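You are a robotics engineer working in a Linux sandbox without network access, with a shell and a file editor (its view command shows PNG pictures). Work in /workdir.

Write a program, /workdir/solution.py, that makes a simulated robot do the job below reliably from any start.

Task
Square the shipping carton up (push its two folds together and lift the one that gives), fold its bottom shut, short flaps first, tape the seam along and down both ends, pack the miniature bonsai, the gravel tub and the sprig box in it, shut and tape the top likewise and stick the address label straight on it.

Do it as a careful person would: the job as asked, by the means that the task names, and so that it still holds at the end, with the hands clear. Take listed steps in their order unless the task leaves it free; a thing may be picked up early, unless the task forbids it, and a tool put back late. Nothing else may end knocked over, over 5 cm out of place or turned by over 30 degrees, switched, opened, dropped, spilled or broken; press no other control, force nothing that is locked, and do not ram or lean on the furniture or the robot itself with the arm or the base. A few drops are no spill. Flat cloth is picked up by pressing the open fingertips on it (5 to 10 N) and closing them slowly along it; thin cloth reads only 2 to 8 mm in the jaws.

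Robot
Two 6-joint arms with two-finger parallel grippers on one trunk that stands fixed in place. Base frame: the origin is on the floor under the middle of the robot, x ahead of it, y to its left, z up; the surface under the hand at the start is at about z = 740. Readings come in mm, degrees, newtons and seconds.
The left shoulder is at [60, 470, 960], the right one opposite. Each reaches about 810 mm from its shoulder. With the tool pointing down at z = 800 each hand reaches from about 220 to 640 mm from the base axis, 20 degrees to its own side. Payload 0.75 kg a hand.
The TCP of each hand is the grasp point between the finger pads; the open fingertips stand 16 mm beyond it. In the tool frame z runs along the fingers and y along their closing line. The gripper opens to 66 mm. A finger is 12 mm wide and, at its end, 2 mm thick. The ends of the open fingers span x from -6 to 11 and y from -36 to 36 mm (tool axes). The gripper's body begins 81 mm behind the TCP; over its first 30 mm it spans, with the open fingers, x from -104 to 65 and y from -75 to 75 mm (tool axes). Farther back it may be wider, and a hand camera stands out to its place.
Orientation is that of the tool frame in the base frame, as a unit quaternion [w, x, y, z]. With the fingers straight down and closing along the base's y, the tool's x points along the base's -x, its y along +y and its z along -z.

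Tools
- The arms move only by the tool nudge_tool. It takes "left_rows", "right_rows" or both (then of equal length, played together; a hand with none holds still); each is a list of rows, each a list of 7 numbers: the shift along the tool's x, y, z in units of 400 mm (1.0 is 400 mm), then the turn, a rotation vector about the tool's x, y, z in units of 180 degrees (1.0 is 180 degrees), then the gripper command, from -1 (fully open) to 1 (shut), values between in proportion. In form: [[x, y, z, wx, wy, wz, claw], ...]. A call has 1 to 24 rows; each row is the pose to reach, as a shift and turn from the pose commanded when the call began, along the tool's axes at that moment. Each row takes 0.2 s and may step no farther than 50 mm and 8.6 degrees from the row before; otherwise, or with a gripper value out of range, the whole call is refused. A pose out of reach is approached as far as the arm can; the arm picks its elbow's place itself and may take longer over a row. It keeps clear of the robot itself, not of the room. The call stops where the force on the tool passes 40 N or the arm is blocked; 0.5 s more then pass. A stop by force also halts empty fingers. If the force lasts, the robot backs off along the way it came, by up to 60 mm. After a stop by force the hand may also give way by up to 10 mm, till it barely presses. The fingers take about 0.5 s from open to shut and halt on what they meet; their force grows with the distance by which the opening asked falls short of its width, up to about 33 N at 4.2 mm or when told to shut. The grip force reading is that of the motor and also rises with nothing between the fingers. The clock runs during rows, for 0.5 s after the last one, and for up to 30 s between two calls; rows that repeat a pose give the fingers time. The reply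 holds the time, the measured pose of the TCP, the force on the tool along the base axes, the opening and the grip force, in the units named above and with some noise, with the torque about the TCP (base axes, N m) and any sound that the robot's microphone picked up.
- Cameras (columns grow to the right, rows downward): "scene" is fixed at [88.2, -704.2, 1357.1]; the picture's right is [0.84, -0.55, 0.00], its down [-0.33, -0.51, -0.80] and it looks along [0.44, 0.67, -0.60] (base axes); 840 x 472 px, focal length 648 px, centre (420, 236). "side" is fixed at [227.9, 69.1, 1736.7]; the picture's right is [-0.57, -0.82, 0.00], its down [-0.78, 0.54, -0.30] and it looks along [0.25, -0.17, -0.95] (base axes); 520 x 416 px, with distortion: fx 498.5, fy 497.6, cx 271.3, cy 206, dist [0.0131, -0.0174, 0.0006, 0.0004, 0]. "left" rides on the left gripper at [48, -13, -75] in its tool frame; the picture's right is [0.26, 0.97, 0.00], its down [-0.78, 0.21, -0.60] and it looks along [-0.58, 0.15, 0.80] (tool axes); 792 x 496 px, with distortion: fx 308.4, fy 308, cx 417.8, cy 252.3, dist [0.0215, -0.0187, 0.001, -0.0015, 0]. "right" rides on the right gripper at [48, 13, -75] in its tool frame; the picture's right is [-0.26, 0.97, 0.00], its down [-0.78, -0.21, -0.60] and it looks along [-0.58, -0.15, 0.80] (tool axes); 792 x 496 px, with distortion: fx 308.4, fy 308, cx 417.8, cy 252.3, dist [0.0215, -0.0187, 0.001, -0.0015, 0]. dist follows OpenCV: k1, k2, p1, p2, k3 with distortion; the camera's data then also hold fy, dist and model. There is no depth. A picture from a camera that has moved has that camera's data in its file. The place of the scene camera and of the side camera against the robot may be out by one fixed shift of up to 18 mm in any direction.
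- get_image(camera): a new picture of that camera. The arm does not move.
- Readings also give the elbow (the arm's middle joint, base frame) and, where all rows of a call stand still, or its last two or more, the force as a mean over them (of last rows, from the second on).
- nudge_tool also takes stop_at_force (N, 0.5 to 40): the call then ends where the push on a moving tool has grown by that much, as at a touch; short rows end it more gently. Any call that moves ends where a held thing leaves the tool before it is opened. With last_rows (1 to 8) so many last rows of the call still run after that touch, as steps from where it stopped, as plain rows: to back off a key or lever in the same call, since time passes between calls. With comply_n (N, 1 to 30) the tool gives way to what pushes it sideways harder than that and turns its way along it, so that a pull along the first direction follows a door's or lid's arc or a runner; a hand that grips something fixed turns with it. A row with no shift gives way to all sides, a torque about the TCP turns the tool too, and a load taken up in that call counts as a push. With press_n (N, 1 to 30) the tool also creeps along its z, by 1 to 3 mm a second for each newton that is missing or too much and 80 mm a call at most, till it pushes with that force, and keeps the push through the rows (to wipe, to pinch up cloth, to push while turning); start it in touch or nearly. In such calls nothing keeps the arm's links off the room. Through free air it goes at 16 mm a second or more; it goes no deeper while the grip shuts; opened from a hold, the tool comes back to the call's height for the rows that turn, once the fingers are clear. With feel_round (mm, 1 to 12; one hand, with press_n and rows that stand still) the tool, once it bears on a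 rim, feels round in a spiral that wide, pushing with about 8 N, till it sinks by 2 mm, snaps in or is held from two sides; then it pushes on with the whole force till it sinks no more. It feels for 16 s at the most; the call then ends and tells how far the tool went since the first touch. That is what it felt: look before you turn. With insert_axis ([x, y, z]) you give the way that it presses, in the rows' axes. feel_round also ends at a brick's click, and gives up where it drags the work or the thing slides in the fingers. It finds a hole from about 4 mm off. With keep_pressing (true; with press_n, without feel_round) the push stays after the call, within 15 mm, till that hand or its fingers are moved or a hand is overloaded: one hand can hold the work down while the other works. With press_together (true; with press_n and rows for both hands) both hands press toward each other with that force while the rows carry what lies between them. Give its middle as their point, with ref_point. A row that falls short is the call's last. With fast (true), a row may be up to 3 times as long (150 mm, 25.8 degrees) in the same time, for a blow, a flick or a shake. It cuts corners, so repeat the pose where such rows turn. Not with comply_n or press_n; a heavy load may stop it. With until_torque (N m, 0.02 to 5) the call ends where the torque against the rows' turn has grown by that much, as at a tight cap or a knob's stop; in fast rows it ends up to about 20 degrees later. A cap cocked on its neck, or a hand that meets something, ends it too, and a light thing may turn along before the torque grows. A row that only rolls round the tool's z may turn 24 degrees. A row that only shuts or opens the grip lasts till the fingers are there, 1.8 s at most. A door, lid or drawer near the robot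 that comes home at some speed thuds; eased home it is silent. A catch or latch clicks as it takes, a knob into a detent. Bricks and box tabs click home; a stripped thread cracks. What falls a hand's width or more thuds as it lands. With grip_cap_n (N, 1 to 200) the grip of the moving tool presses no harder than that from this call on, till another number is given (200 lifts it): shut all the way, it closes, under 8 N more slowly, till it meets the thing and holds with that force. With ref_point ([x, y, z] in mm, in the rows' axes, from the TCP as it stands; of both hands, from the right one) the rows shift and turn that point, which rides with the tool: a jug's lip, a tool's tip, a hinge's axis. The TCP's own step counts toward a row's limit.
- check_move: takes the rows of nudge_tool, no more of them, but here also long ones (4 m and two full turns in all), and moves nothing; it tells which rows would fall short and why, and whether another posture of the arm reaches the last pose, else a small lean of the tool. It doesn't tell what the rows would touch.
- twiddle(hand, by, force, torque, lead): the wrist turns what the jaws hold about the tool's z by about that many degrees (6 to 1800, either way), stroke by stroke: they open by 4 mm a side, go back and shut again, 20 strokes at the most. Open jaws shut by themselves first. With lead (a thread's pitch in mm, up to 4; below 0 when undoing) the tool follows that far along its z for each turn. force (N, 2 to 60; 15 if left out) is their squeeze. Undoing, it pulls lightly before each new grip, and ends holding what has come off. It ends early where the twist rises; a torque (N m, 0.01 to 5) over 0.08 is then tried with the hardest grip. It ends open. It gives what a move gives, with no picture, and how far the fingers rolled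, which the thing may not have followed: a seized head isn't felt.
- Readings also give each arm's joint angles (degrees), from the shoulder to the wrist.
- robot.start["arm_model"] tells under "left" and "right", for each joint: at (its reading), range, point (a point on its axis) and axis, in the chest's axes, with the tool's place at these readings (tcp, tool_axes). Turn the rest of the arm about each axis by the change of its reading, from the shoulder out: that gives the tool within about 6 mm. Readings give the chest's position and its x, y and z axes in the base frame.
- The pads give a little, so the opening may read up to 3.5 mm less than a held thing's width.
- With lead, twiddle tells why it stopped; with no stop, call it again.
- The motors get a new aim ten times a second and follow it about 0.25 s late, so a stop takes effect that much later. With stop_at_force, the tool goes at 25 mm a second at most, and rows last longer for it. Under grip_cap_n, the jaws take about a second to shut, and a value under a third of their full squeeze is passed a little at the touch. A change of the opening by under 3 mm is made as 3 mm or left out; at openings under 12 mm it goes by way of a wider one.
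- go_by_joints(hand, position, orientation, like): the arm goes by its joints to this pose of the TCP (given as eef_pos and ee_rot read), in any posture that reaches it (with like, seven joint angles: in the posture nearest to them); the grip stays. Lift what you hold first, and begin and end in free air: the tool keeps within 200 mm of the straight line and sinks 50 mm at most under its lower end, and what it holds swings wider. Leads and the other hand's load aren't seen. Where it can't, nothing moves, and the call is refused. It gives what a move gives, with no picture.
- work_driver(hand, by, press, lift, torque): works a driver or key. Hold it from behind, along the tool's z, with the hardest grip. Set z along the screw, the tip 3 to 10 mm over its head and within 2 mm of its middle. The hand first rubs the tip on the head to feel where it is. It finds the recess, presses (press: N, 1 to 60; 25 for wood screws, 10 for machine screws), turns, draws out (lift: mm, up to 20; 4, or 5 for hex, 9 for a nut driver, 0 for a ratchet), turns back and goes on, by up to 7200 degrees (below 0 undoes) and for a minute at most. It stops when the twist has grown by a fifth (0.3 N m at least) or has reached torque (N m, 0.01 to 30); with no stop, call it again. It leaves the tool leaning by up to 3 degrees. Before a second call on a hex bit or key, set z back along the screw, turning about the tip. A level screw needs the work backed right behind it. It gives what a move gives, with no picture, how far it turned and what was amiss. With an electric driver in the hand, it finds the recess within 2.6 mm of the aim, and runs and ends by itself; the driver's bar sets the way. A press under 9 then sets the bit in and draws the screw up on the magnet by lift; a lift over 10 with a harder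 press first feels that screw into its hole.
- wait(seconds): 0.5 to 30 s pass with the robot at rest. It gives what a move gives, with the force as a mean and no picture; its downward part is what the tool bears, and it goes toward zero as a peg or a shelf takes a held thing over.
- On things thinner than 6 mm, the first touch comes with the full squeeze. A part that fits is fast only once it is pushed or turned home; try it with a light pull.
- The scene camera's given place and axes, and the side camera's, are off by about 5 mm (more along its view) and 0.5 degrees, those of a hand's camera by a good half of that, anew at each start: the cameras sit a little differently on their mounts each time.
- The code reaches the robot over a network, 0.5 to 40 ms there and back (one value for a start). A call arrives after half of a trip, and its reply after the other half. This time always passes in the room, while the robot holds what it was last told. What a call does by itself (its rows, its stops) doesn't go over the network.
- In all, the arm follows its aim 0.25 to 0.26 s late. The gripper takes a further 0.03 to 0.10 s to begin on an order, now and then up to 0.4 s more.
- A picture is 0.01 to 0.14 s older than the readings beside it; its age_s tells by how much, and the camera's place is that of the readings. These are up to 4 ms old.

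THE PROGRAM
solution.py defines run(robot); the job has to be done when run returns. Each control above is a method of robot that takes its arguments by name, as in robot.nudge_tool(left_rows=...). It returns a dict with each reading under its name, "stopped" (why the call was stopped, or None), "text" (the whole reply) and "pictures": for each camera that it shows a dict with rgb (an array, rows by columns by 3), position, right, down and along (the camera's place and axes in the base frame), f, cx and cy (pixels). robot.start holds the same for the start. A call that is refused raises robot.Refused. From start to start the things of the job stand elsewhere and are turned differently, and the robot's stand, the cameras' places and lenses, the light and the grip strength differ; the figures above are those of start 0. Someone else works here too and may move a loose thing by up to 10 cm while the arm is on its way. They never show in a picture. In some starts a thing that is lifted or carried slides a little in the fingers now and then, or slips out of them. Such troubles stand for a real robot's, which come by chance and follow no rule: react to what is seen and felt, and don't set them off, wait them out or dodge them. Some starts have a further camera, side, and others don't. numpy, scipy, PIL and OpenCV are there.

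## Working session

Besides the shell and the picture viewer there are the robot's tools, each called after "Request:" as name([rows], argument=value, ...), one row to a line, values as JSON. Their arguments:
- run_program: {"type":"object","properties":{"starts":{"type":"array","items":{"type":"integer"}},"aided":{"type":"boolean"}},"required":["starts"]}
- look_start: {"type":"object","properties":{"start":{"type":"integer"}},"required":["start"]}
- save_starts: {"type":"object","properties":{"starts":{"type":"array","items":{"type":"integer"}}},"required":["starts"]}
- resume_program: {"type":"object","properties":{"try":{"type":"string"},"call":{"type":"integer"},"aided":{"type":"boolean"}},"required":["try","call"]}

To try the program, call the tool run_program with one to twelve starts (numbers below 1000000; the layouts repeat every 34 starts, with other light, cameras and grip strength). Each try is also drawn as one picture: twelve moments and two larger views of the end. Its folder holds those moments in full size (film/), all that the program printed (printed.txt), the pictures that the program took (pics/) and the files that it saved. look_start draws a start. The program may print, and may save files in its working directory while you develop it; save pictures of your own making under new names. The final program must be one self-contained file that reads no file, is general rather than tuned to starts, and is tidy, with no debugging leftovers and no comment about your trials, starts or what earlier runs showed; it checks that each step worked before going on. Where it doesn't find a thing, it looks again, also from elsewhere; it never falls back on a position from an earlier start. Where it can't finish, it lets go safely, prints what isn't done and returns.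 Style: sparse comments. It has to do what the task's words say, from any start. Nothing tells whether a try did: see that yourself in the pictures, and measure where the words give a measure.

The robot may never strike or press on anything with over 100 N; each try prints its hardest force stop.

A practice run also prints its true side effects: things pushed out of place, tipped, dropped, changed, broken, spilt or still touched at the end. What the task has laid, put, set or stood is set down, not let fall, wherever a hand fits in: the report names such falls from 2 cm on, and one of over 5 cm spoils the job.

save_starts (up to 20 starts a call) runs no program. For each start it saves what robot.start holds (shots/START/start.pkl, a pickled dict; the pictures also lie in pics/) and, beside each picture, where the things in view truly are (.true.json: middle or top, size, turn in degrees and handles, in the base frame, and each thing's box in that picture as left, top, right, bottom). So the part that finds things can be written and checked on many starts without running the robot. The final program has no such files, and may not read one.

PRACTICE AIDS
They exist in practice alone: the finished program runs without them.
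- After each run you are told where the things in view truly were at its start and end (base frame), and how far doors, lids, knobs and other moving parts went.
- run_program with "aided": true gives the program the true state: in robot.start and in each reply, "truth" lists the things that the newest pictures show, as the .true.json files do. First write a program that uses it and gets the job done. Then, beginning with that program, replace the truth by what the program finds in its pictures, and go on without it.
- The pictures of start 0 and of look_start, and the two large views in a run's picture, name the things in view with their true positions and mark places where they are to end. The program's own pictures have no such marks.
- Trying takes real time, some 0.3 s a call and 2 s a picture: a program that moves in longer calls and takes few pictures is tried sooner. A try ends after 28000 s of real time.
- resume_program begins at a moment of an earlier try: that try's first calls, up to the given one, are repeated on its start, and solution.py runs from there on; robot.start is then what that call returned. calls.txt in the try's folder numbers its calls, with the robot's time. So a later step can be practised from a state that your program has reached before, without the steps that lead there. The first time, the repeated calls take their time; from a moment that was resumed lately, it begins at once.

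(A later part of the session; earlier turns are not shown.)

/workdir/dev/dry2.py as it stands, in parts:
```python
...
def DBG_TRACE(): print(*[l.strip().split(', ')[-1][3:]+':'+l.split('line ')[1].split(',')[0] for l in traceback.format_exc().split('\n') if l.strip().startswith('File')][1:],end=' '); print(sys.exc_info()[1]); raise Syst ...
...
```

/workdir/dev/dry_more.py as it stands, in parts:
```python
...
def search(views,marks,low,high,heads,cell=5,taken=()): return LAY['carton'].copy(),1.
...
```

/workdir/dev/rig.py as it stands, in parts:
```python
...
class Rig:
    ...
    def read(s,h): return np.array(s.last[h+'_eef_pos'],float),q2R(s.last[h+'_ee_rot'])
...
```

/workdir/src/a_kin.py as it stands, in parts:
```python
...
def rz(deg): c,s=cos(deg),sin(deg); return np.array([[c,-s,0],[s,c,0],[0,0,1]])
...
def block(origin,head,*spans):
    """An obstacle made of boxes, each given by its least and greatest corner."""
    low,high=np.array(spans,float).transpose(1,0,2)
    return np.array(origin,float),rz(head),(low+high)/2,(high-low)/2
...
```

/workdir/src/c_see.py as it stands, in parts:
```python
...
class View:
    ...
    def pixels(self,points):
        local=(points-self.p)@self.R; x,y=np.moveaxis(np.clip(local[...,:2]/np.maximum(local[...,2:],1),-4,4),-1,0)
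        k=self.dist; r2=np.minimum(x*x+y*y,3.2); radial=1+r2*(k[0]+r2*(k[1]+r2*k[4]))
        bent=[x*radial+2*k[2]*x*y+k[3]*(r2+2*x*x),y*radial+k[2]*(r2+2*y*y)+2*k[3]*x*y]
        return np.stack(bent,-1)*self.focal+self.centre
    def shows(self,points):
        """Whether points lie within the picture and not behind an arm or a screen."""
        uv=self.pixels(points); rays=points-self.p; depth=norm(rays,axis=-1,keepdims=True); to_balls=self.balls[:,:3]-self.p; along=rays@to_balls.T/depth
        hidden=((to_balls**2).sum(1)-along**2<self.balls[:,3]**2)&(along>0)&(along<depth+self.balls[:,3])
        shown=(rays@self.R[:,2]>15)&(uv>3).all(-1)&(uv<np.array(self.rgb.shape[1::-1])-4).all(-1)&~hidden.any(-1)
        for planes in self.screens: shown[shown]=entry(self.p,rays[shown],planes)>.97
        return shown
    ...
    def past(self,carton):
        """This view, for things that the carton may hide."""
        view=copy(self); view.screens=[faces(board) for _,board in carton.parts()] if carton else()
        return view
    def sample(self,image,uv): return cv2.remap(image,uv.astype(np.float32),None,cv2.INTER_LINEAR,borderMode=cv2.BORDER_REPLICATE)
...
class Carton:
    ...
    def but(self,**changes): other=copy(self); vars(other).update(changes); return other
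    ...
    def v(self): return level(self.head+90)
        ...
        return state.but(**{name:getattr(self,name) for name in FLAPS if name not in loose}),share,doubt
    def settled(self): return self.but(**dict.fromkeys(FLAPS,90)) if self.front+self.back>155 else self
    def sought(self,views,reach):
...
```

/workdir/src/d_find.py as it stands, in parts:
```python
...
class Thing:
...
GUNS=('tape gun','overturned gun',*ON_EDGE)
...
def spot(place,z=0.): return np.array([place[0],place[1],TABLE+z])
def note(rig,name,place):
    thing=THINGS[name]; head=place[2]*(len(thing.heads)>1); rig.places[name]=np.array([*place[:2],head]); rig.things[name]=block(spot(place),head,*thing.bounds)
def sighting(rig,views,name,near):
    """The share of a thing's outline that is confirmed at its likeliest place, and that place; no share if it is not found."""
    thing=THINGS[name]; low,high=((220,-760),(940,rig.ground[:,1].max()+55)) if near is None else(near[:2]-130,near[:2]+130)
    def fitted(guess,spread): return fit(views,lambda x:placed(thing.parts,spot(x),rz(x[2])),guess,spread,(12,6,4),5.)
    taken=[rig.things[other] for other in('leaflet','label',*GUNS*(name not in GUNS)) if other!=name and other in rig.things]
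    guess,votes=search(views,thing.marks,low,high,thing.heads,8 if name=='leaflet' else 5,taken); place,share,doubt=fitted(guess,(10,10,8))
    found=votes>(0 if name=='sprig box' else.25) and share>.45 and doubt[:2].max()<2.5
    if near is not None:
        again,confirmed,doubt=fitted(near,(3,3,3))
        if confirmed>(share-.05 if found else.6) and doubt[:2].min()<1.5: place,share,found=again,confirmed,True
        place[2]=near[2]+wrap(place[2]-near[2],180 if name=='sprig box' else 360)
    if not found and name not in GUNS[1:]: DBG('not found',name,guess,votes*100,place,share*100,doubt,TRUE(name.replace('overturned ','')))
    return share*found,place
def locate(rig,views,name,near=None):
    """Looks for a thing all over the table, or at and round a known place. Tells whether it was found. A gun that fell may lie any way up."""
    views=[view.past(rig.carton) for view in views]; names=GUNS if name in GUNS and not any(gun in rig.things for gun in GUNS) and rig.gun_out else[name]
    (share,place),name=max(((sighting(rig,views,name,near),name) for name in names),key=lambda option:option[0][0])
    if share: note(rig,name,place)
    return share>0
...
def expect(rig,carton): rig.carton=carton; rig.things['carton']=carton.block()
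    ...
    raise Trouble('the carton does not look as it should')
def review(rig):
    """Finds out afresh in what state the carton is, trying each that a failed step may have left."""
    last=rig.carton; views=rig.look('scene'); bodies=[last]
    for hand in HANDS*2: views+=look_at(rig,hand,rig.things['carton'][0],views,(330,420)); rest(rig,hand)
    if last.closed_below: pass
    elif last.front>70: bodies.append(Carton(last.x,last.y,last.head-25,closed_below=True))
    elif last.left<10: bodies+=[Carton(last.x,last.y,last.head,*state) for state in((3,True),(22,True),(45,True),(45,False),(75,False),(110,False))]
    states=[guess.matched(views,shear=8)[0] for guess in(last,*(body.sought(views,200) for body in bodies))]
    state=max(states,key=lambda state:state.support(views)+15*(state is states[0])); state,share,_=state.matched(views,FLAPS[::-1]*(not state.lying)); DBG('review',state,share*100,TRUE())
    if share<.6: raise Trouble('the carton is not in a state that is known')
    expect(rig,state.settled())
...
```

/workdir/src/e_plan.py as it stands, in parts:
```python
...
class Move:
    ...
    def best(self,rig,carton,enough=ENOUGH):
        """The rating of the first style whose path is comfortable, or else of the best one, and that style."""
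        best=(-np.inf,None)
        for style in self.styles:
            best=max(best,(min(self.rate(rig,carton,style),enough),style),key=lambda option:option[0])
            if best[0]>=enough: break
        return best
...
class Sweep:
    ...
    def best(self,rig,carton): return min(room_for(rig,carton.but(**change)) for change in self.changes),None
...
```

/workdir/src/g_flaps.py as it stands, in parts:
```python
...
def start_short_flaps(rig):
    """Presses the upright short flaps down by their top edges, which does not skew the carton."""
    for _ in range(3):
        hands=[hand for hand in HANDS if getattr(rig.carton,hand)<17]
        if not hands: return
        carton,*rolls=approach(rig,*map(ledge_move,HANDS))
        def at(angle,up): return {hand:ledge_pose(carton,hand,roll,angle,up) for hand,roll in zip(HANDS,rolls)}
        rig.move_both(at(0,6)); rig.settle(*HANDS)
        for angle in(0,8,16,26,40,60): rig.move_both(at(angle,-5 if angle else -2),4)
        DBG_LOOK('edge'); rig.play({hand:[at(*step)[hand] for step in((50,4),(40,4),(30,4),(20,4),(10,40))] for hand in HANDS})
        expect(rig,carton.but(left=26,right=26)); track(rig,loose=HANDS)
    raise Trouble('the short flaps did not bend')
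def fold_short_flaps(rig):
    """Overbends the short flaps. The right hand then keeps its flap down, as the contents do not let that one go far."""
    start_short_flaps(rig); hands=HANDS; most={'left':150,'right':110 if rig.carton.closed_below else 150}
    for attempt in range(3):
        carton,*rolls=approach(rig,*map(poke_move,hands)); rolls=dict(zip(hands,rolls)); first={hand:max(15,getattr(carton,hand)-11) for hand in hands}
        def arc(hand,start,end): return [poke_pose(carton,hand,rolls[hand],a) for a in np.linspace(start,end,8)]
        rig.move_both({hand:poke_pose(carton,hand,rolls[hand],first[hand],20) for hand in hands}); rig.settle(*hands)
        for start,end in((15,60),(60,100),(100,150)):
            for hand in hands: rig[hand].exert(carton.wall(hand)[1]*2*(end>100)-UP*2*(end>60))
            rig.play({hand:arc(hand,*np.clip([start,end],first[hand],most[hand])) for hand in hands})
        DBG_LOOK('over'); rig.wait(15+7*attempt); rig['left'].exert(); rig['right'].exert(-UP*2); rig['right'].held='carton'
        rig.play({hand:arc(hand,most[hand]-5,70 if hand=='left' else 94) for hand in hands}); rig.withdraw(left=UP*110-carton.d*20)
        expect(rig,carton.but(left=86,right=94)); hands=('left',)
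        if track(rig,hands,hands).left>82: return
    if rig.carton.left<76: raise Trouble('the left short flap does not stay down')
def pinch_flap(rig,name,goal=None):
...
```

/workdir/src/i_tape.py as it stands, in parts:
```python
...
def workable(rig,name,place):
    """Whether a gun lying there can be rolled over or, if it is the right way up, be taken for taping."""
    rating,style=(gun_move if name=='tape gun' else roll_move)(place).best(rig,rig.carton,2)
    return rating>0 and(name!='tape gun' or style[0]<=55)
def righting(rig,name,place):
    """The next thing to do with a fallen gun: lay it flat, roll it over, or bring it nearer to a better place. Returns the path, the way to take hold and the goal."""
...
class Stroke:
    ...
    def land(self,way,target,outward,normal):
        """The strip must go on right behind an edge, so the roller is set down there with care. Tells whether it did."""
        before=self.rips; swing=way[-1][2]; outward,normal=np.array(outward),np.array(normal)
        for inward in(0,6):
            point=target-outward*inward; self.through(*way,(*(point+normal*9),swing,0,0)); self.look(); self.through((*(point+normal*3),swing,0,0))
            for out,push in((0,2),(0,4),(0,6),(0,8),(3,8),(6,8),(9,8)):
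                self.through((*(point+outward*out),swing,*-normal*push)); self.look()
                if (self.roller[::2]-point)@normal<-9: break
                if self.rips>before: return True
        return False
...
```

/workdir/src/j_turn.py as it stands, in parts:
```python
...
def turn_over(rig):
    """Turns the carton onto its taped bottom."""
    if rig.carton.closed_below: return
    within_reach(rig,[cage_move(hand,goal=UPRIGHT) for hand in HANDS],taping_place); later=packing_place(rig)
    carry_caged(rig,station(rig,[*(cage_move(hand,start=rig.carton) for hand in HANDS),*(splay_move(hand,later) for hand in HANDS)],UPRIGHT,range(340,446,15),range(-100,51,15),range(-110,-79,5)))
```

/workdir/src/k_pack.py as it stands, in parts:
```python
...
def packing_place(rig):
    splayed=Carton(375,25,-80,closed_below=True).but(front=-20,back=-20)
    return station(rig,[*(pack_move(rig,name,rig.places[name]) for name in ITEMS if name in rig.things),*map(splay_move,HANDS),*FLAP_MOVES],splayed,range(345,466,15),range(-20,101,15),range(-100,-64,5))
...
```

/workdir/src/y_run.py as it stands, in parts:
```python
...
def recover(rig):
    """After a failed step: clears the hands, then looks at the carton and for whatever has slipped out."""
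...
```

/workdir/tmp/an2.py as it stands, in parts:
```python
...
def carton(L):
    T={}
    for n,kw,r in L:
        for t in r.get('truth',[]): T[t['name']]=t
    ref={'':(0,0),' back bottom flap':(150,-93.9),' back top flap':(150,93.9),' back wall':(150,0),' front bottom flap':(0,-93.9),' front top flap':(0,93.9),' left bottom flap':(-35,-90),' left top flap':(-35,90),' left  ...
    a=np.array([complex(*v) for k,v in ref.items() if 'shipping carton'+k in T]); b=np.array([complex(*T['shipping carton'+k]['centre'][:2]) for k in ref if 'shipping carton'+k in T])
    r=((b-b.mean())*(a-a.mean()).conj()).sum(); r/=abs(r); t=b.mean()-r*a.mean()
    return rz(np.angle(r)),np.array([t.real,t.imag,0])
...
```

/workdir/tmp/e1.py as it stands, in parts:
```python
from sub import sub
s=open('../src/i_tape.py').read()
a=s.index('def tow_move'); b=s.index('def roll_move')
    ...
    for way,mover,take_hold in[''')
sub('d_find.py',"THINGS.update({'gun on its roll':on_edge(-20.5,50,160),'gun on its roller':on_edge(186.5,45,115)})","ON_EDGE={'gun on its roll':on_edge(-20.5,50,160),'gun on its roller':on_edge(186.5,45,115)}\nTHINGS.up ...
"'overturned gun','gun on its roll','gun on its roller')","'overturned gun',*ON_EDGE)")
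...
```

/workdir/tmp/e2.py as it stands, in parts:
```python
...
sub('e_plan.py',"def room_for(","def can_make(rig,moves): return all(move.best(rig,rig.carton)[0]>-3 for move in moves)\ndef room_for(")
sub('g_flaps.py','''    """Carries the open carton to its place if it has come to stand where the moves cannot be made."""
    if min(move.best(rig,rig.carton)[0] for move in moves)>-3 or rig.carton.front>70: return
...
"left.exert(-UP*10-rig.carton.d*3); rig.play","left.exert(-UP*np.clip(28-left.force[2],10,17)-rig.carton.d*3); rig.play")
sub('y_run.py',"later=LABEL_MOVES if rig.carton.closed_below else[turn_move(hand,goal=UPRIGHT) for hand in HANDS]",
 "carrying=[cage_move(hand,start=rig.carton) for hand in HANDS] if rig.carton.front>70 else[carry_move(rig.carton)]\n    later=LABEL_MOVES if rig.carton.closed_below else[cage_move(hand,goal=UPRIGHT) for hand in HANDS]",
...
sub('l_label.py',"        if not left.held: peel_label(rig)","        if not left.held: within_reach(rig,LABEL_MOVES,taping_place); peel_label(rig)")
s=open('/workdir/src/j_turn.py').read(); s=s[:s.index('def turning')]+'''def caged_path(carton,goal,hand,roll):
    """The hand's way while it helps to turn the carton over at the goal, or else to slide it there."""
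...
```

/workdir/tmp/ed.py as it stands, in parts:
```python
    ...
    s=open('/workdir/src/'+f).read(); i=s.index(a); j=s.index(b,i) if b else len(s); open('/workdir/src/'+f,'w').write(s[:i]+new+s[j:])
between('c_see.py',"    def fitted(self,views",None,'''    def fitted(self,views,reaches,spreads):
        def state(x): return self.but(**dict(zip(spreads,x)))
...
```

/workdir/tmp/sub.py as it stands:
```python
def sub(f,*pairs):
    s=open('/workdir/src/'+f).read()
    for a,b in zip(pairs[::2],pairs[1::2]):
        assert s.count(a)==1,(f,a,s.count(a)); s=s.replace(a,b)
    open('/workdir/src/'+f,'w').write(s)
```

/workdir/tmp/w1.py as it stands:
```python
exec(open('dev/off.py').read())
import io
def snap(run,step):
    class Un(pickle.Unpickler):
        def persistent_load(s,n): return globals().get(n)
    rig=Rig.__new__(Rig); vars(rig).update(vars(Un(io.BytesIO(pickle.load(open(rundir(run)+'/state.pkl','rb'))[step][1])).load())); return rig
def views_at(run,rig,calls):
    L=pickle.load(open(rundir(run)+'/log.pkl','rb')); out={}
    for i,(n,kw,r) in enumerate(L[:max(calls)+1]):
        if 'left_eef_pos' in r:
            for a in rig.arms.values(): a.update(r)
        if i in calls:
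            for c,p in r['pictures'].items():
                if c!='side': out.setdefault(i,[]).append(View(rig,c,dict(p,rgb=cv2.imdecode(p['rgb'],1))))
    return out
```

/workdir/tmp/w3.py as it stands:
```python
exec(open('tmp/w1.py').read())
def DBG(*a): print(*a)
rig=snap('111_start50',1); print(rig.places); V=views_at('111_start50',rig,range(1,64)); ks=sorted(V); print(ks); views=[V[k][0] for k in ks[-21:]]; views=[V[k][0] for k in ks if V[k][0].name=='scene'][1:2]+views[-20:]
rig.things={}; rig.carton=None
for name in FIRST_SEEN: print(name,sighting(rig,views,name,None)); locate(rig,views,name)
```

```bash
cd /workdir/tmp && python3 - <<'E'
from sub import sub
sub('d_find.py',
"""    guess,votes=search(views,thing.marks,low,high,thing.heads,8 if name=='leaflet' else 5,taken); place,share,doubt=fitted(guess,(10,10,8))
    found=votes>(0 if name=='sprig box' else.25) and share>.45 and doubt[:2].max()<2.5
""",
"""    for _ in range(3):
        guess,votes=search(views,thing.marks,low,high,thing.heads,8 if name=='leaflet' else 5,taken); place,share,doubt=fitted(guess,(10,10,8))
        found=doubt[:2].max()<2.5 and share>(.3 if name=='bonsai' and votes>.6 else.45 if votes>(0 if name=='sprig box' else.25) else.75)
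        if found or votes<.25: break
        taken=[*taken,block(spot(guess),0,((-50,-50,0),(50,50,50)))]
""",
"    elif last.front>70: bodies.append","    elif rig.turning: bodies.append")
sub('g_flaps.py',"left>82: return","left>72: return","rig.carton.left<76:","rig.carton.left<55:")
sub('j_turn.py',"later=packing_place(rig)\n","later=packing_place(rig); rig.turning=True\n")
sub('y_run.py',"    review(rig)\n","    review(rig)\n    if rig.gun_out: rig.things={name:thing for name,thing in rig.things.items() if name not in GUNS}\n")
E
cd ..; grep -n "gun_out" src/b_rig.py; sed -n '/^906/,/^1141/p' runs/111_start52/out.txt | grep -v ' hold ' | cut -c1-150 | tail -32
```

```text
62:        self.things={}; self.places={}; self.packed=[]; self.carton=self.gun=self.gun_home=None; self.gun_out=self.label_laid=False; self.label_turn=0; self.edge=self.ground=None; self.heard=''; self.scene_error=np.zeros(6); self.tints={}
906 right gun overturned gun 632,-645,40 632,-645,40
915 opening 22
936 track 3 <381,-178,-50.7 s90.8B 90,90,53,53> 91 0.6 |T 377,-177 y-51 t90 kt52 ft53 lt88 lw90 rt87
958 track 3 <380,-176,-50.5 s90.7B 90,90,90,90> 98 0.6 |T 376,-176 y-51 t90 kt90 ft90 lt90 lw90 rt90
962 gun 607,-626,40 50,0 |T 602,-625,769 y40 t0
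970 opening 22
972 grip -42,-16.5,2.9,49,0.1,-0.5
975 142,12,141,0,0 rol 153,-4.1,83 grip -42,-16.6,4.4,49,0.1,-0.6 trim 0,0,0 rips 0 
982 142,12,141,0,0 rol 141,0.5,12.3 grip -42,-15.9,4.9,49,0,-0.5 trim 0,0,0 rips 0 
988 126,12,141,-8,0 rol 124,0.2,14 grip -42,-15.1,4.9,49,-0.1,-4.9 trim 0,0.3,1.7 rips 1 
996 126,44,131,-8,0 rol 125,1.1,39 grip -42,-14.9,5,49,0.1,-7.6 trim 0,4.1,2.3 rips 3 
1009 99,78,124,0,0 rol 97,1.6,78 grip -43,-15.8,4.3,49,-0.1,-2 trim 0.4,-0.8,2.8 rips 3 
1012 99,69,124,0,-2 rol 101,-0.8,66 grip -43,-16.2,5.1,49,-0.1,-1.1 trim 0.1,-1,0 rips 3 
1014 99,69,124,0,-4 rol 101,0.7,66 grip -43,-16.4,4.4,48,0,-0.2 trim -0.1,-1,0 rips 3 
1016 99,69,124,0,-6 rol 101,0,66 grip -43,-16.8,5,49,0,1 trim -0.7,-1.5,0 rips 4 
1020 88,69,121,0,-8 rol 89,0.8,66 grip -43,-16.9,4.8,48,0.1,2.3 trim -2.7,-0.5,0 rips 5 
1048 -10,69,91,0,-8 rol -25,4.5,66 grip -43,-18.4,5.6,47,0,3.6 trim 1.9,4.9,0 rips 11 
1062 -70,69,67,0,-8 rol -66,1.2,66 grip -43,-17.5,3.4,46,0.1,-1 trim -3.8,1.8,0 rips 13 
1068 -91,69,58,0,-8 rol -90,0.9,67 grip -42,-17.4,2.8,46,0.2,-2.6 trim -4.3,0.4,0 rips 15 
1086 -134,44,33,0,0 rol -129,2.4,48 grip -45,-17.2,5.4,46,-0.1,-1.6 trim 4,5.2,5.6 rips 15 
1089 -126,44,33,2,0 rol -120,-2.3,51 grip -44,-17.7,5.6,47,-0.1,-1.6 trim 0,5.2,5 rips 15 
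1091 -126,44,33,4,0 rol -117,-1.5,47 grip -45,-17.9,5.7,46,-0.1,-0.9 trim 0,5.8,4.3 rips 15 
1093 -126,44,33,6,0 rol -117,0,44 grip -45,-18.5,6.6,47,0,-0.1 trim 0,6,5.1 rips 15 
1095 -126,44,33,8,0 rol -116,3.2,41 grip -46,-19.5,7.8,45,0.1,2.3 trim 0,6.9,5.1 rips 16 
1106 -134,38,33,0,0 rol -153,1.2,24 grip -44,-20,5.8,44,0.1,4.1 trim 3.8,4.4,6.9 rips 16 
1109 -126,38,33,2,0 rol -116,-0.3,43 grip -46,-20,7.8,44,0.1,2.7 trim 0,4.9,7.4 rips 16 
Trouble in the step "tape the top": the tape did not take
tape:1422 lay_tape:1247
1127 gun back 2.3,-0.2,0.1 |T 507,-480,769 y12 t0
1141 review <381,-175,-50.2 s90.0B 95,95,77,85> 93 |T 376,-176 y-50 t90 kt90 ft90 lt90 lw90 rt90
```

```bash
cd /workdir/tmp && python3 - <<'E'
from sub import sub
sub('b_rig.py',"self.gun_out=self.label_laid=False","self.gun_out=self.turning=self.label_laid=False")
sub('i_tape.py',"@normal<-9: break","@normal<-13: break")
sub('c_see.py',"self.front+self.back>155","self.front+self.back>140")
E
cd ..; cat > tmp/w4.py <<'E'
exec(open('tmp/w1.py').read())
def DBG(*a): print(*a)
rig=snap('111_start50',6); rig.gun_home=rig.places['tape gun'].copy(); rig.gun_out=True; del rig.things['tape gun']; rig.carton=rig.carton.but(x=392,y=-182,head=-51,front=53,back=53); expect(rig,rig.carton)
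V=views_at('111_start50',rig,[460,461]); views=V[460]+V[461]; near=np.array([559,-300,120.])
t=time.time()
for name in GUNS: print(name,sighting(rig,[v.past(rig.carton) for v in views],name,near))
print(time.time()-t); locate(rig,views,'tape gun',near); name=next(n for n in GUNS if n in rig.things); print(name,rig.places[name])
for _ in range(6):
    place=rig.places[name]
    if workable(rig,name,place): print('ok'); break
    path,hold,goal=righting(rig,name,place); print(hold.__name__,goal); note(rig,name,goal)
E
python3 tmp/w4.py; python3 tmp/w3.py | tail -5
```

```text
tape gun (np.float64(0.8978328173374613), array([ 725.1, -376.9,  123.5]))
overturned gun (np.float64(0.0), array([ 440.1, -232. ,  220.9]))
gun on its roll (np.float64(0.525), array([ 710.2, -400.2,  146.5]))
gun on its roller (np.float64(0.0), array([ 685.1, -324.1,   51.6]))
6.256061792373657
tape gun [ 725.1 -376.9  123.5]
press_on_roll [ 510.  -556.   123.5]
ok
tape gun (np.float64(0.7922595332953899), array([ 570. , -556.7,   18.6]))
label (np.float64(0.9392405063291139), array([ 568.6,   59.8, -102.7]))
sprig box (np.float64(0.8635514018691589), array([ 345.3,   42.4, -101.6]))
gravel tub (np.float64(0.8354430379746836), array([520.8, 230.9,   1.3]))
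bonsai (np.float64(0.6350947158524427), array([430.1,   7.3,  -6.9]))
```

```bash
cd /workdir && cat > tmp/x_rec.py <<'E'
def experiment(rig):
    rig.turning=False; rig.gun_home=rig.places['tape gun'].copy(); rig.gun_out=True; del rig.things['tape gun']; rig.places['tape gun']=np.array([559,-300,120.]); expect(rig,rig.carton.but(x=392,y=-182,head=-51,front=90,back=90,left=90,right=90))
    for attempt in range(3):
        try: recover(rig); break
        except Trouble as t: print('Trouble',t); DBG_TRACE()
    return True
E
./bx 111_start50 6 446 tmp/x_rec.py; sed -n '434,447p' runs/111_start50/calls.txt | tr '\n' ';'
```

```text
434 589.6 s get_image;435 592.3 s nudge_tool;436 593.7 s nudge_tool;437 595.0 s nudge_tool;438 596.2 s nudge_tool;439 597.4 s nudge_tool;440 598.1 s nudge_tool;441 598.9 s nudge_tool;442 599.6 s go_by_joints;443 603.2 s nudge_tool;444 603.9 s go_by_joints;445 606.3 s nudge_tool;446 606.3 s get_image;447 609.1 s nudge_tool;
```

Request:
resume_program(try="111_start50", call=446, aided=true)

```text
start 50: the program ran to its end; ended at 1527 s after 842 calls; force stops 0; side effects: none; picture: runs/112_start50/film.png
truly, at the start (base frame, mm): shipping carton middle [483.0, -195.0, 742.0], turned -93.0 degrees; miniature bonsai middle [435.0, 8.0, 783.0], turned -175.0 degrees; shipping carton inside top [433.0, -192.0, 818.0], turned -93.0 degrees; gravel tub middle [527.0, 232.0, 771.0], turned -67.0 degrees; sprig box middle [350.0, 42.0, 757.0], turned 79.0 degrees; address label middle [572.0, 60.0, 815.0], turned -103.0 degrees; shipping carton front bottom flap middle [389.0, -190.0, 742.0], turned to 0.0 degrees (shut 90.0, open 0.0); shipping carton left bottom flap middle [395.0, -155.0, 748.0], turned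 to 0.0 degrees (shut 90.0, open 0.0); shipping carton back bottom flap middle [382.0, -340.0, 751.0], turned to 0.0 degrees (shut 90.0, open 0.0); shipping carton left wall middle [485.0, -160.0, 748.0], turned to 2.0 degrees (shut 90.0, open 0.0); shipping carton back wall middle [476.0, -344.0, 751.0], turned to 178.0 degrees (shut 90.0, open 0.0); shipping carton right bottom flap middle [385.0, -375.0, 744.0], turned to -0.0 degrees (shut 90.0, open 0.0); label feeder middle [597.0, 54.0, 777.0], turned -103.0 degrees; shipping carton right wall middle [474.0, -380.0, 744.0], turned to 2.0 degrees (shut 90.0, open 0.0); shipping carton left top flap middle [574.0, -164.0, 748.0], turned to 0.0 degrees (shut 90.0, open 0.0); shipping carton front top flap middle [577.0, -199.0, 742.0], turned to 0.0 degrees (shut 90.0, open 0.0)
truly, at the end (base frame, mm): miniature bonsai middle [398.0, -179.0, 788.0], turned 16.0 degrees; shipping carton inside top [385.0, -168.0, 748.0], turned -47.0 degrees; gravel tub middle [439.0, -226.0, 778.0], turned 35.0 degrees; sprig box middle [343.0, -124.0, 765.0], turned -48.0 degrees; address label middle [371.0, -176.0, 855.0], turned -137.0 degrees; shipping carton right top flap middle [435.0, -222.0, 849.0], turned to 89.9 degrees (shut 90.0, open 0.0); shipping carton back top flap middle [358.0, -195.0, 853.0], turned to 90.2 degrees (shut 90.0, open 0.0); shipping carton back wall middle [330.0, -221.0, 797.0], turned to 90.6 degrees (shut 90.0, open 0.0); shipping carton right wall middle [462.0, -250.0, 797.0], turned to 89.4 degrees (shut 90.0, open 0.0); shipping carton front top flap middle [413.0, -142.0, 853.0], turned to 90.2 degrees (shut 90.0, open 0.0); shipping carton left top flap middle [336.0, -114.0, 849.0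], turned to 89.9 degrees (shut 90.0, open 0.0); shipping carton back bottom flap middle [358.0, -195.0, 742.0], turned to 90.0 degrees (shut 90.0, open 0.0); red tape gun middle [580.0, -556.0, 769.0], turned 18.0 degrees; shipping carton left wall middle [309.0, -86.0, 797.0], turned to 89.4 degrees (shut 90.0, open 0.0); shipping carton front bottom flap middle [413.0, -142.0, 742.0], turned to 90.0 degrees (shut 90.0, open 0.0); shipping carton left bottom flap middle [336.0, -114.0, 745.0], turned to 89.7 degrees (shut 90.0, open 0.0)
truly, parts that move: shipping carton front bottom flap turns from 90 (shut) to 0 (open) degrees: 0 at the start, -5.2 to 90.3 on the way, 90 at the end; shipping carton left bottom flap turns from 90 (shut) to 0 (open) degrees: 0 at the start, 0 to 141.3 on the way, 89.7 at the end; shipping carton back bottom flap turns from 90 (shut) to 0 (open) degrees: 0 at the start, -4.9 to 90.3 on the way, 90 at the end; shipping carton left wall turns from 90 (shut) to 0 (open) degrees: 2 at the start, 2 to 135 on the way, 89.4 at the end; shipping carton back wall turns from 90 (shut) to 0 (open) degrees: 178 at the start, 45 to 178 on the way, 90.6 at the end; shipping carton right bottom flap turns from 90 (shut) to 0 (open) degrees: -0 at the start, -0 to 141 on the way, 89.7 at the end; shipping carton right wall turns from 90 (shut) to 0 (open) degrees: 2 at the start, 2 to 135 on the way, 89.4 at the end; shipping carton left top flap turns from 90 (shut) to 0 (open) degrees: 0 at the start, 0 to 141 on the way, 89.9 at the end
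```

```bash
cd /workdir && ./bd; ./out 112 'Trouble|^[a-z_]+:[0-9]|review|Not done|right gun|not found| gun ' 170 | head -30; cat src/a_kin.py | head -30; cat src/b_rig.py
```

```text
# runs/112_start50
469 review <391,-182,-51.0 s88.8 90,90,54,52> 96 |T 396,-182 y-51 t90 kb53 kt2 fb53 ft2 lb88 lw89 rb88
475 right gun tape gun 726,-378,124 510,-556,124
516 gun 518,-541,131 55,-18 |T 522,-542,769 y131 t0
== 7 put the tape gun back #698
708 gun back 6.1,-1.4,-0.4 |T 582,-557,769 y18 t0
Trouble in the step "pack the items": stopped in row 6 (left hand): the held thing left the tool; the commanded pose is now the measured one
pack_all:1356 pack:1346 move:220 play:204 check:213
817 review <375,45,-91.1 s91.4B 0.9,0.4,-20,-21> 95 |T 381,46 y-91 t90 kt-20 ft-21 lw89
1060 gun 577,-558,18.1 50,0 |T 582,-557,769 y18 t0
== 13 put the tape gun back again #1217
1229 gun back 3.9,-0.5,-0.4 |T 580,-556,769 y18 t0
"""Builds, packs, tapes and labels a shipping carton with two arms. Millimetres, degrees and newtons throughout."""
import re
from contextlib import suppress
from copy import copy
from functools import partial
from itertools import product, takewhile

import cv2
import numpy as np
from scipy.spatial.transform import Rotation

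HANDS=('left','right')
SIDE={'left':-1,'right':1}
OTHER={'left':'right','right':'left'}
TABLE=740.
UP=np.array([0,0,1.])
Q_LOW=np.array([-175,-104,2,-175,-105,-175.])
Q_HIGH=np.array([175,70,155,175,126,175.])
STIFFNESS=np.array([72,160,136,100,60,20.])
FLANGE_TO_TOOL=np.array([[0,0,1.],[0,1,0],[-1,0,0]])
WRIST=199.6
TIP=16.
norm=np.linalg.norm

class Trouble(Exception):
    """A step did not go as planned."""

#: Geometry and kinematics
def sin(deg): return np.sin(np.radians(deg))
def cos(deg): return np.cos(np.radians(deg))

#: Moving the soft arms
class Arm:
    """One arm: what it was told, what it should reach, and the errors of its joints, its camera and its stand."""
    def __init__(self,hand,reading):
        self.hand=hand; self.error=np.zeros(18); self.gap=66.; self.taken_at=None
        self.update(reading); self.forget(); self.hold(None); camera=reading['pictures'][hand]; p,R=self.read
        self.lens=(R.T@(np.array(camera['position'])-p),R.T@camera_axes(camera))
    def update(self,reading):
        w,x,y,z=reading[self.hand+'_ee_rot']
        self.read=(np.array(reading[self.hand+'_eef_pos'],float),Rotation.from_quat([x,y,z,w]).as_matrix())
        self.angles=self.refined(np.delete(reading[self.hand+'_joint angles'],2),*self.read)
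        self.opening=reading[self.hand+'_opening']; self.force=np.array(reading[self.hand+'_force'],float)
    def refined(self,q,p,R):
        """Joint readings sharpened by the finer reading of the tool's pose."""
        rough,axes=fk(self.hand,q); J=jacobian(self.hand,q); J[:3]*=5
        error=np.r_[(p-rough)/200,np.radians(spin_of(R@axes.T))]
        return q+np.degrees(np.linalg.solve(J.T@J+.01*np.eye(6),J.T@error))
    def forget(self):
        self.told=self.read; self.lost=True; self.goal=None; self.bias=np.zeros(6); self.way=np.zeros(6); self.exert()
    def hold(self,name,*load): self.held,self.load,self.width=name,load,self.opening if name else 0
    def exert(self,force=(0,0,0),torque=(0,0,0)): self.wrench=np.r_[force,torque].astype(float)
    @property
    def q(self): return self.angles+self.error[:6]
    @property
    def pose(self): return mounted(self.hand,self.error[12:],*fk(self.hand,self.q))
    @property
    def aim(self): return self.goal or self.pose
    @property
    def miss(self): return self.pose[0]-self.aim[0]
    def give(self,direction):
        """Millimetres that the tool yields for each newton along a direction."""
        lever=direction@jacobian(self.hand,self.q)[:3]
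        return 1000*(lever*lever/STIFFNESS).sum()
    def solved(self,p,R,near): return ik(self.hand,*mounted(self.hand,-self.error[12:],p,R),near)
    def reaches(self,pose):
        q=self.solved(*pose[:2],self.q)
        return q is not None and abs(q[4])>=8 and (q>Q_LOW).all() and (q<Q_HIGH).all()
    def line(self,p,R=None,gap=None,step=40.):
        p0,R0=self.aim; turn=np.zeros(3) if R is None else spin_of(R0.T@R)
        n=int(max(1,np.ceil(norm(p-p0)/step),np.ceil(norm(turn)/7)))
        return [(p0+(p-p0)*k/n,R0@spin(turn*k/n),gap) for k in range(1,n+1)]
    def toward(self,p,R=None,step=40.): return list(takewhile(self.reaches,self.line(p,R,step=step))) or[self.aim]
    def commands(self,path):
        """Poses to ask for so that the tool truly follows the path and exerts its wrench."""
        q=moved=self.q; out=[]
        for p,R,*gap in path:
            q=self.solved(p,R,q)
            if q is None or abs(q[4])<6 or (q<Q_LOW-6).any() or (q>Q_HIGH+6).any(): raise Trouble(f'the {self.hand} hand cannot reach {np.round(p)}')
            sag,friction=slack(self.hand,q); going=np.abs(q-moved)>.06
            self.way=np.where(going,np.sign(q-moved),self.way*.7); moved=np.where(going,q,moved)
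            strain=np.degrees(jacobian(self.hand,q).T@self.wrench/STIFFNESS)
            asked=np.clip(q-self.error[:6]-sag+friction*self.way+self.bias+strain,Q_LOW+.3,Q_HIGH-.3)
            out.append((*fk(self.hand,asked),gap[0] if gap else None))
        self.goal=tuple(path[-1][:2])
        return out

class Rig:
    """Both arms, the cameras and the things that the arms must keep clear of."""
    def __init__(self,robot):
        self.robot=robot; self.arms={hand:Arm(hand,robot.start) for hand in HANDS}
        self.things={}; self.places={}; self.packed=[]; self.carton=self.gun=self.gun_home=None; self.gun_out=self.turning=self.label_laid=False; self.label_turn=0; self.edge=self.ground=None; self.heard=''; self.scene_error=np.zeros(6); self.tints={}
    def __getitem__(self,hand): return self.arms[hand]
    def call(self,control,**arguments):
        try: reply=getattr(self.robot,control)(**arguments)
        except self.robot.Refused as refusal: raise Trouble(f'{control} was refused: {refusal}')
        for arm in self.arms.values(): arm.update(reply)
        self.heard+=' '+(reply.get('heard') or '')
        return reply
    def wait(self,seconds): self.call('wait',seconds=seconds)
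    def play(self,paths,**options):
        """Runs a path of (position, orientation, finger gap) for one hand or both together."""
        n=max(map(len,paths.values())); asked={h:self[h].commands(path+path[-1:]*(n-len(path))) for h,path in paths.items()}
        rows={h:[] for h in paths}; last={h:self[h].told for h in paths}
        for k in range(n):
            steps={h:(asked[h][k][0]-last[h][0],spin_of(last[h][1].T@asked[h][k][1])) for h in paths}
            m=int(max(max(norm(shift)/49,norm(turn)/8.4) for shift,turn in steps.values()))+1
            for h,(shift,turn) in steps.items():
                rows[h]+=[(last[h][0]+shift*j/m,last[h][1]@spin(turn*j/m),asked[h][k][2]) for j in range(1,m+1)]; last[h]=asked[h][k]
        n=len(rows[h])
        for batch in np.array_split(np.arange(n),(n+23)//24):
            arguments={}
            for h in paths:
                arm=self[h]; p0,R0=arm.told; arguments[h+'_rows']=[]
                for p,R,gap in(rows[h][k] for k in batch):
                    arm.gap=arm.gap if gap is None else gap
                    row=(*((p-p0)@R0/400),*(spin_of(R0.T@R)/180),np.clip(1-arm.gap/33,-1,1))
                    arguments[h+'_rows'].append([float(value) for value in row])
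                arm.told=(p,R)
            self.check(self.call('nudge_tool',**arguments,**options),paths)
    def check(self,reply,moved):
        """Raises Trouble if a move was stopped or fell well short, or if a hand has lost what it held."""
        shortfalls=[float(mm)+2*float(turn) for mm,turn in re.findall(r'short by ([\d.]+) mm and ([\d.]+)',reply['text'])]
        short=max(shortfalls,default=99*('out of reach' in reply['text'])); why=reply['stopped'] or 'a pose was out of reach'*(short>8)
        for hand,arm in self.arms.items():
            if why and(hand in moved or hand in why): arm.forget()
            elif short and hand in moved: arm.lost=True
            if hand in why and 'left the tool' in why or arm.opening<arm.width-12: why=why or f'the {arm.held} has slipped out'; self.lose(hand)
        if why: raise Trouble(why)
    def lose(self,hand):
        """Notes that a thing has slipped out of a hand, and about where."""
        arm=self[hand]
        if arm.held in self.places and arm.held not in self.things:
            p,R=arm.pose; self.places[arm.held]=np.r_[(p+R@np.vstack(arm.load)[:,:3].mean(0))[:2],self.places[arm.held][2]]
        arm.hold(None); arm.gap=66.
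    def move(self,hand,p,R=None,gap=None,step=40.): self.play({hand:self[hand].line(p,R,gap,step)})
    def shift(self,hand,by,gap=None,step=40.): self.move(hand,self[hand].aim[0]+by,None,gap,step)
    def move_both(self,poses,step=40.): self.play({h:self[h].line(*pose,step=step) for h,pose in poses.items()})
    def withdraw(self,step=25.,**shifts):
        """Takes the push off hands and shifts them, each as far as it can go."""
        for hand in shifts: self[hand].exert()
        self.play({h:self[h].toward(self[h].aim[0]+by,step=step) for h,by in shifts.items()})
    def grip(self,hands,gap,rows=4,force=200): self.play({h:[(*self[h].aim,gap)]*rows for h in hands},grip_cap_n=force)
    def settle(self,*hands,tolerance=1.,tries=4,most=1.5):
        """Trims the joints' aim until the tools stand where they should."""
        for _ in range(tries):
            off=[self[h] for h in hands if norm(self[h].miss)>tolerance]
            if not off: break
            for arm in off: arm.bias=np.clip(arm.bias+.85*(arm.solved(*arm.aim,arm.q)-arm.q),-most,most)
            self.play({arm.hand:[arm.aim] for arm in off})
    def hop(self,hand,q):
        """Goes by the joints, which also makes the commanded pose known again."""
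        arm=self[hand]; asked=np.clip(q-arm.error[:6]-slack(hand,q)[0],Q_LOW+.3,Q_HIGH-.3); p,R=fk(hand,asked); x,y,z,w=Rotation.from_matrix(R).as_quat().tolist()
        self.call('go_by_joints',hand=hand,position=p.tolist(),orientation=[w,x,y,z],like=np.insert(asked,2,0).tolist())
        arm.told=(p,R); arm.goal=mounted(hand,arm.error[12:],*fk(hand,q)); arm.lost=False
    def clearance(self,hand,Q,gap=None,skip=(),alone=False):
        """Distance from the arm to the table, the trunk, the known things and the other arm, for each posture."""
        arm,other=self[hand],self[OTHER[hand]]; centres,radii=arm_balls(hand,Q,arm.gap if gap is None else gap,arm.load)
        gaps=[block_gap(thing,centres) for name,thing in self.things.items() if name not in skip]
        gaps.append(np.maximum(centres[...,0]-174,centres[...,2]-846)+8+30*alone)
        gaps.append(np.maximum(norm(centres[...,:2]-shoulder(hand)[:2],axis=-1)-105,centres[...,2]-1020)+999*(np.arange(len(radii))>=len(radii)-8))
        if 'table' not in skip: gaps.append(centres[...,2]-TABLE)
        if not alone:
            (others,),sizes=arm_balls(other.hand,other.q,other.gap,other.load)
            squares=(centres**2).sum(-1)[...,None]-2*centres@others.T+(others**2).sum(-1)
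            gaps.append((np.sqrt(np.maximum(squares,0))-sizes).min(-1)-10)
        return (np.min(gaps,0)-radii).min(1)
    def rate(self,hand,path,gap=0,skip=('carton','table'),enough=15):
        """How comfortably a hand can follow a path; below zero it cannot."""
        room,Q=postures(hand,path)
        return room if Q is None else min(room,self.clearance(hand,Q,gap,skip,True).min(),enough)
    def route(self,hand,start,end,gap,room=25.):
        """A way through joint space, found with two random trees."""
        ends=self.clearance(hand,np.array([start,end]),gap)-3; rng=np.random.default_rng(1)
        def span(a,b): return norm((a-b)*[8,8,6,3,4,1.5],axis=-1)
        def free(a,b):
            Q=np.linspace(a,b,int(span(a,b)/22)+2); needed=np.minimum(ends[0]+room/250*span(Q,start),ends[1]+room/250*span(Q,end))
            return (self.clearance(hand,Q,gap)>=np.minimum(room,needed)).all()
        if free(start,end): return [start,end]
        low=[-60,-80,22,-170,min(16,start[4],end[4]),-170]; trees=([[start]],[[end]])
        for k in range(1500):
            scatter=rng.normal(size=6)*[8,12,12,20,15,20]*rng.uniform(.3,1.5+k/200)
            q=np.clip(start+(end-start)*rng.choice([0,1,rng.random()])+scatter,low,Q_HIGH-8); joined=[]
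            for tree in trees:
                branch=min(tree,key=lambda way:span(way[-1],q))
                if free(branch[-1],q): tree.append(branch+[q]); joined.append(branch)
            if len(joined)==2: break
        else:
            if room>8: return self.route(hand,start,end,gap,room-20)
            raise Trouble(f'there is no free way for the {hand} hand')
        way=joined[0]+[q]+joined[1][::-1]
        for _ in range(25):
            i,j=sorted(rng.choice(len(way)-1,2,replace=False)); a,b=(way[n]+(way[n+1]-way[n])*rng.random() for n in(i,j))
            if free(a,b): way=way[:i+1]+[a,b]+way[j+1:]
        return way
    def travel(self,hand,pose,gap=None,then=()):
        """Goes round all known things to a pose, in the posture that suits the path which follows."""
        arm=self[hand]; room,Q=postures(hand,[pose,*then]); gap=None if arm.held else gap
        if room<-4: raise Trouble(f'the {hand} hand cannot reach {np.round(pose[0])}')
        if arm.lost: self.hop(hand,arm.q)
        way=self.route(hand,arm.q,Q[0],max(arm.gap,gap or 0)); Q=np.vstack([np.linspace(a,b,30) for a,b in zip(way,way[1:])])
        p,R=chains(hand,Q)[2:]; turns=np.degrees(Rotation.from_matrix(R[:-1].transpose(0,2,1)@R[1:]).magnitude())
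        cost=np.r_[0,np.cumsum(np.max([norm(np.diff(p,axis=0),axis=1)/40,turns/7.2,np.abs(np.diff(Q,axis=0)).max(1)/11],0)+1e-9)]
        marks=np.linspace(0,cost[-1],int(cost[-1])+2)[1:]; rows=[]; side=np.sign(arm.q[4]); arm.bias=np.zeros(6); arm.exert()
        for q in np.stack([np.interp(marks,cost,joint) for joint in Q.T],1):
            if q[4]*side>=9: rows.append((*fk(hand,q),gap)); continue
            if rows: self.play({hand:rows})
            self.hop(hand,q); rows=[]; side=np.sign(q[4])*(abs(q[4])>=9)
        self.play({hand:rows or [(*pose[:2],gap)]})
    def look(self,*cameras): return [View(self,name,self.robot.get_image(camera=name)['pictures'][name]) for name in cameras]
```

```bash
cd /workdir && cat > tmp/w5.py <<'E'
exec(open('tmp/w1.py').read())
rig=snap('111_start50',6); V=views_at('111_start50',rig,list(range(1,146))+list(range(446,600))); pl=rig.places['leaflet']; best=[]
X,T=np.meshgrid(np.linspace(-211,211,1100),np.linspace(1,0,790)); P=np.dstack([X,145.5*T-96,265*T])@rz(pl[2]).T+spot(pl)
for k,vs in V.items():
    v=vs[0]; sh=v.shows(P[::40,::40]); uv=v.pixels(P[::40,::40]); best.append((sh.mean()**4*np.ptp(uv[...,0])*np.ptp(uv[...,1]),k))
k=max(best)[1]; v=V[k][0]; print(k); im=np.clip(v.sample(v.rgb,v.pixels(P)),0,255).astype(np.uint8)[...,::-1]
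import glob; e=cv2.imread('runs/112_start50/film.png'); print(e.shape); cv2.imwrite('tmp/m.png',im)
E
python3 tmp/w5.py; ls runs/112_start50/film | tail -4; cat src/l_label.py
```

```text
593
(1000, 1280, 3)
08_1314s.png
09_1448s.png
10_1483s.png
11_1527s.png

#: Labelling
LABEL_V=-22.
def label_grip(head,turn,pitch=20): return orient(head,pitch,-90)@ry(turn)
def peel_pose(place,style,back=0.,up=0.):
    """The left hand at the label's free end, one finger under it."""
    return by_tip(spot(place,75+up)-level(place[2]+90)*(44+back),label_grip(place[2]+90,*style))
def peeling(place,style): return [peel_pose(place,style,*at) for at in((60,0),(0,0),(10,8),(25,25),(45,45),(70,70),(100,110))]
def lay_pose(carton,turn,height,back=0.):
    """The left hand on the arc that lays the hanging label down, far end first."""
    return by_tip(carton.at(55-np.sqrt(101**2-min(height,54)**2)-back,LABEL_V,carton.TOP+height),label_grip(carton.head,turn))
def dab_pose(carton,roll,u,up=0.): return by_tip(carton.at(u,LABEL_V,carton.TOP+2+up),orient(carton.head+180,72,roll))
def lay_move(turn): return Move('left',lambda carton,turn:[lay_pose(carton,turn,*at) for at in((110,0),(6,0),(9,60))],(turn,))
DAB_MOVE=Move('right',lambda carton,roll:[dab_pose(carton,roll,*at) for at in((100,75),(48,0),(-48,0))],(0,180),30)
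LABEL_MOVES=[lay_move(0),DAB_MOVE]
def peel_style(rig,place):
    """The turn and pitch of a grip that suits both the feeder and the carton."""
    move=Move('left',lambda _,style:peeling(place,style),gap=36,skip=('label',))
    return max(product((0,30,-15,15,-30),(20,28)),key=lambda style:min(2.5,move.rate(rig,rig.carton,style),lay_move(style[0]).best(rig,rig.carton)[0]))
def peel_label(rig):
    place,style=close_in(rig,'left','label',partial(peel_style,rig),peeling,36); DBG(place,style,TRUE('label')); rig.move('left',*peel_pose(place,style,28),step=12); rig.settle('left'); rig.move('left',*peel_pose(place,style),step=8); rig.settle('left'); rig.grip(['left'],0)
    rig.label_turn=style[0]; rig['left'].hold('label',*np.c_[np.array([(0,0,50),(0,20,90)])@ry(style[0]),(45,45)]); DBG_LOOK('grip',of='label',cam='left')
    for pose in peeling(place,style)[2:]: rig.move('left',*pose,step=5)
    DBG_LOOK('peeled',of='label',cam='left')
def holds_label(rig):
    """Whether the label is seen to hang from the left hand's fingers."""
    p,R=rig['left'].pose; side,_,along=(R@ry(-rig.label_turn)).T; way=orient(bearing(along),35)[:,2]
    points=np.array([[p+R[:,2]*TIP+way*ahead+side*across for ahead in range(15,76,5)] for across in range(-28,29,4)])
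    votes,known=np.sum([view.votes('white',points) for view in rig.look('right','scene')],(0,2,3)); DBG('hanging',votes,known)
    return votes>-.4*known
def dab(rig,roll,u):
    carton,right=rig.carton,rig['right']; right.exert(); rig.move('right',*dab_pose(carton,roll,u,14)); rig.settle('right',tolerance=2,tries=1)
    right.exert(-UP*5); rig.move('right',*dab_pose(carton,roll,u),step=5)
def stick_label(rig):
    """Lays the label on the carton with the left hand and presses it on with the right."""
    left=rig['left']
    if rig.label_laid: _,roll=approach(rig,DAB_MOVE)
    else:
        if not left.held: within_reach(rig,LABEL_MOVES,taping_place); peel_label(rig)
        carton,turn,roll=approach(rig,lay_move(rig.label_turn),DAB_MOVE); DBG_LOOK('over',inside='label',cam='right')
        if not holds_label(rig): left.hold(None); raise Trouble('the label is not in the hand')
        rig.move('left',*lay_pose(carton,turn,68)); rig.settle('left')
        for height in(50,35,20,6): rig.move('left',*lay_pose(carton,turn,height),step=4); rig.settle('left',tries=1)
        dab(rig,roll,46); rig.label_laid=True; left.hold(None); rig.withdraw(right=UP*14); dab(rig,roll,5)
        rig.move('left',*lay_pose(carton,turn,9),12); rig.grip(['left'],12); rig.move('left',*lay_pose(carton,turn,9,60),step=5); rig.move('left',*lay_pose(carton,turn,80,110))
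    for u in(-25,-48): rig.withdraw(right=UP*14); dab(rig,roll,u)
    rig.withdraw(right=UP*90); check_label(rig)
def check_label(rig):
    carton=rig.carton; views=look_at(rig,'right',carton.at(0,LABEL_V,carton.TOP),distances=(240,300)); carton=track(rig)
    def label(x): return placed([('white',brick((-58,-38.3,0),(58,38.3,.5)))],carton.at(x[0],x[1],carton.TOP),rz(carton.head+x[2]))
    (u,v,askew),share,_=fit(views+rig.look('scene'),label,(0,LABEL_V,0),(20,20,10),(40,20,10,5,4)); DBG('label',u,v,askew,share*100,INSIDE('label'))
    if share<.5 or abs(askew)>8: raise Trouble('the label is not seen to lie straight on the carton')
```

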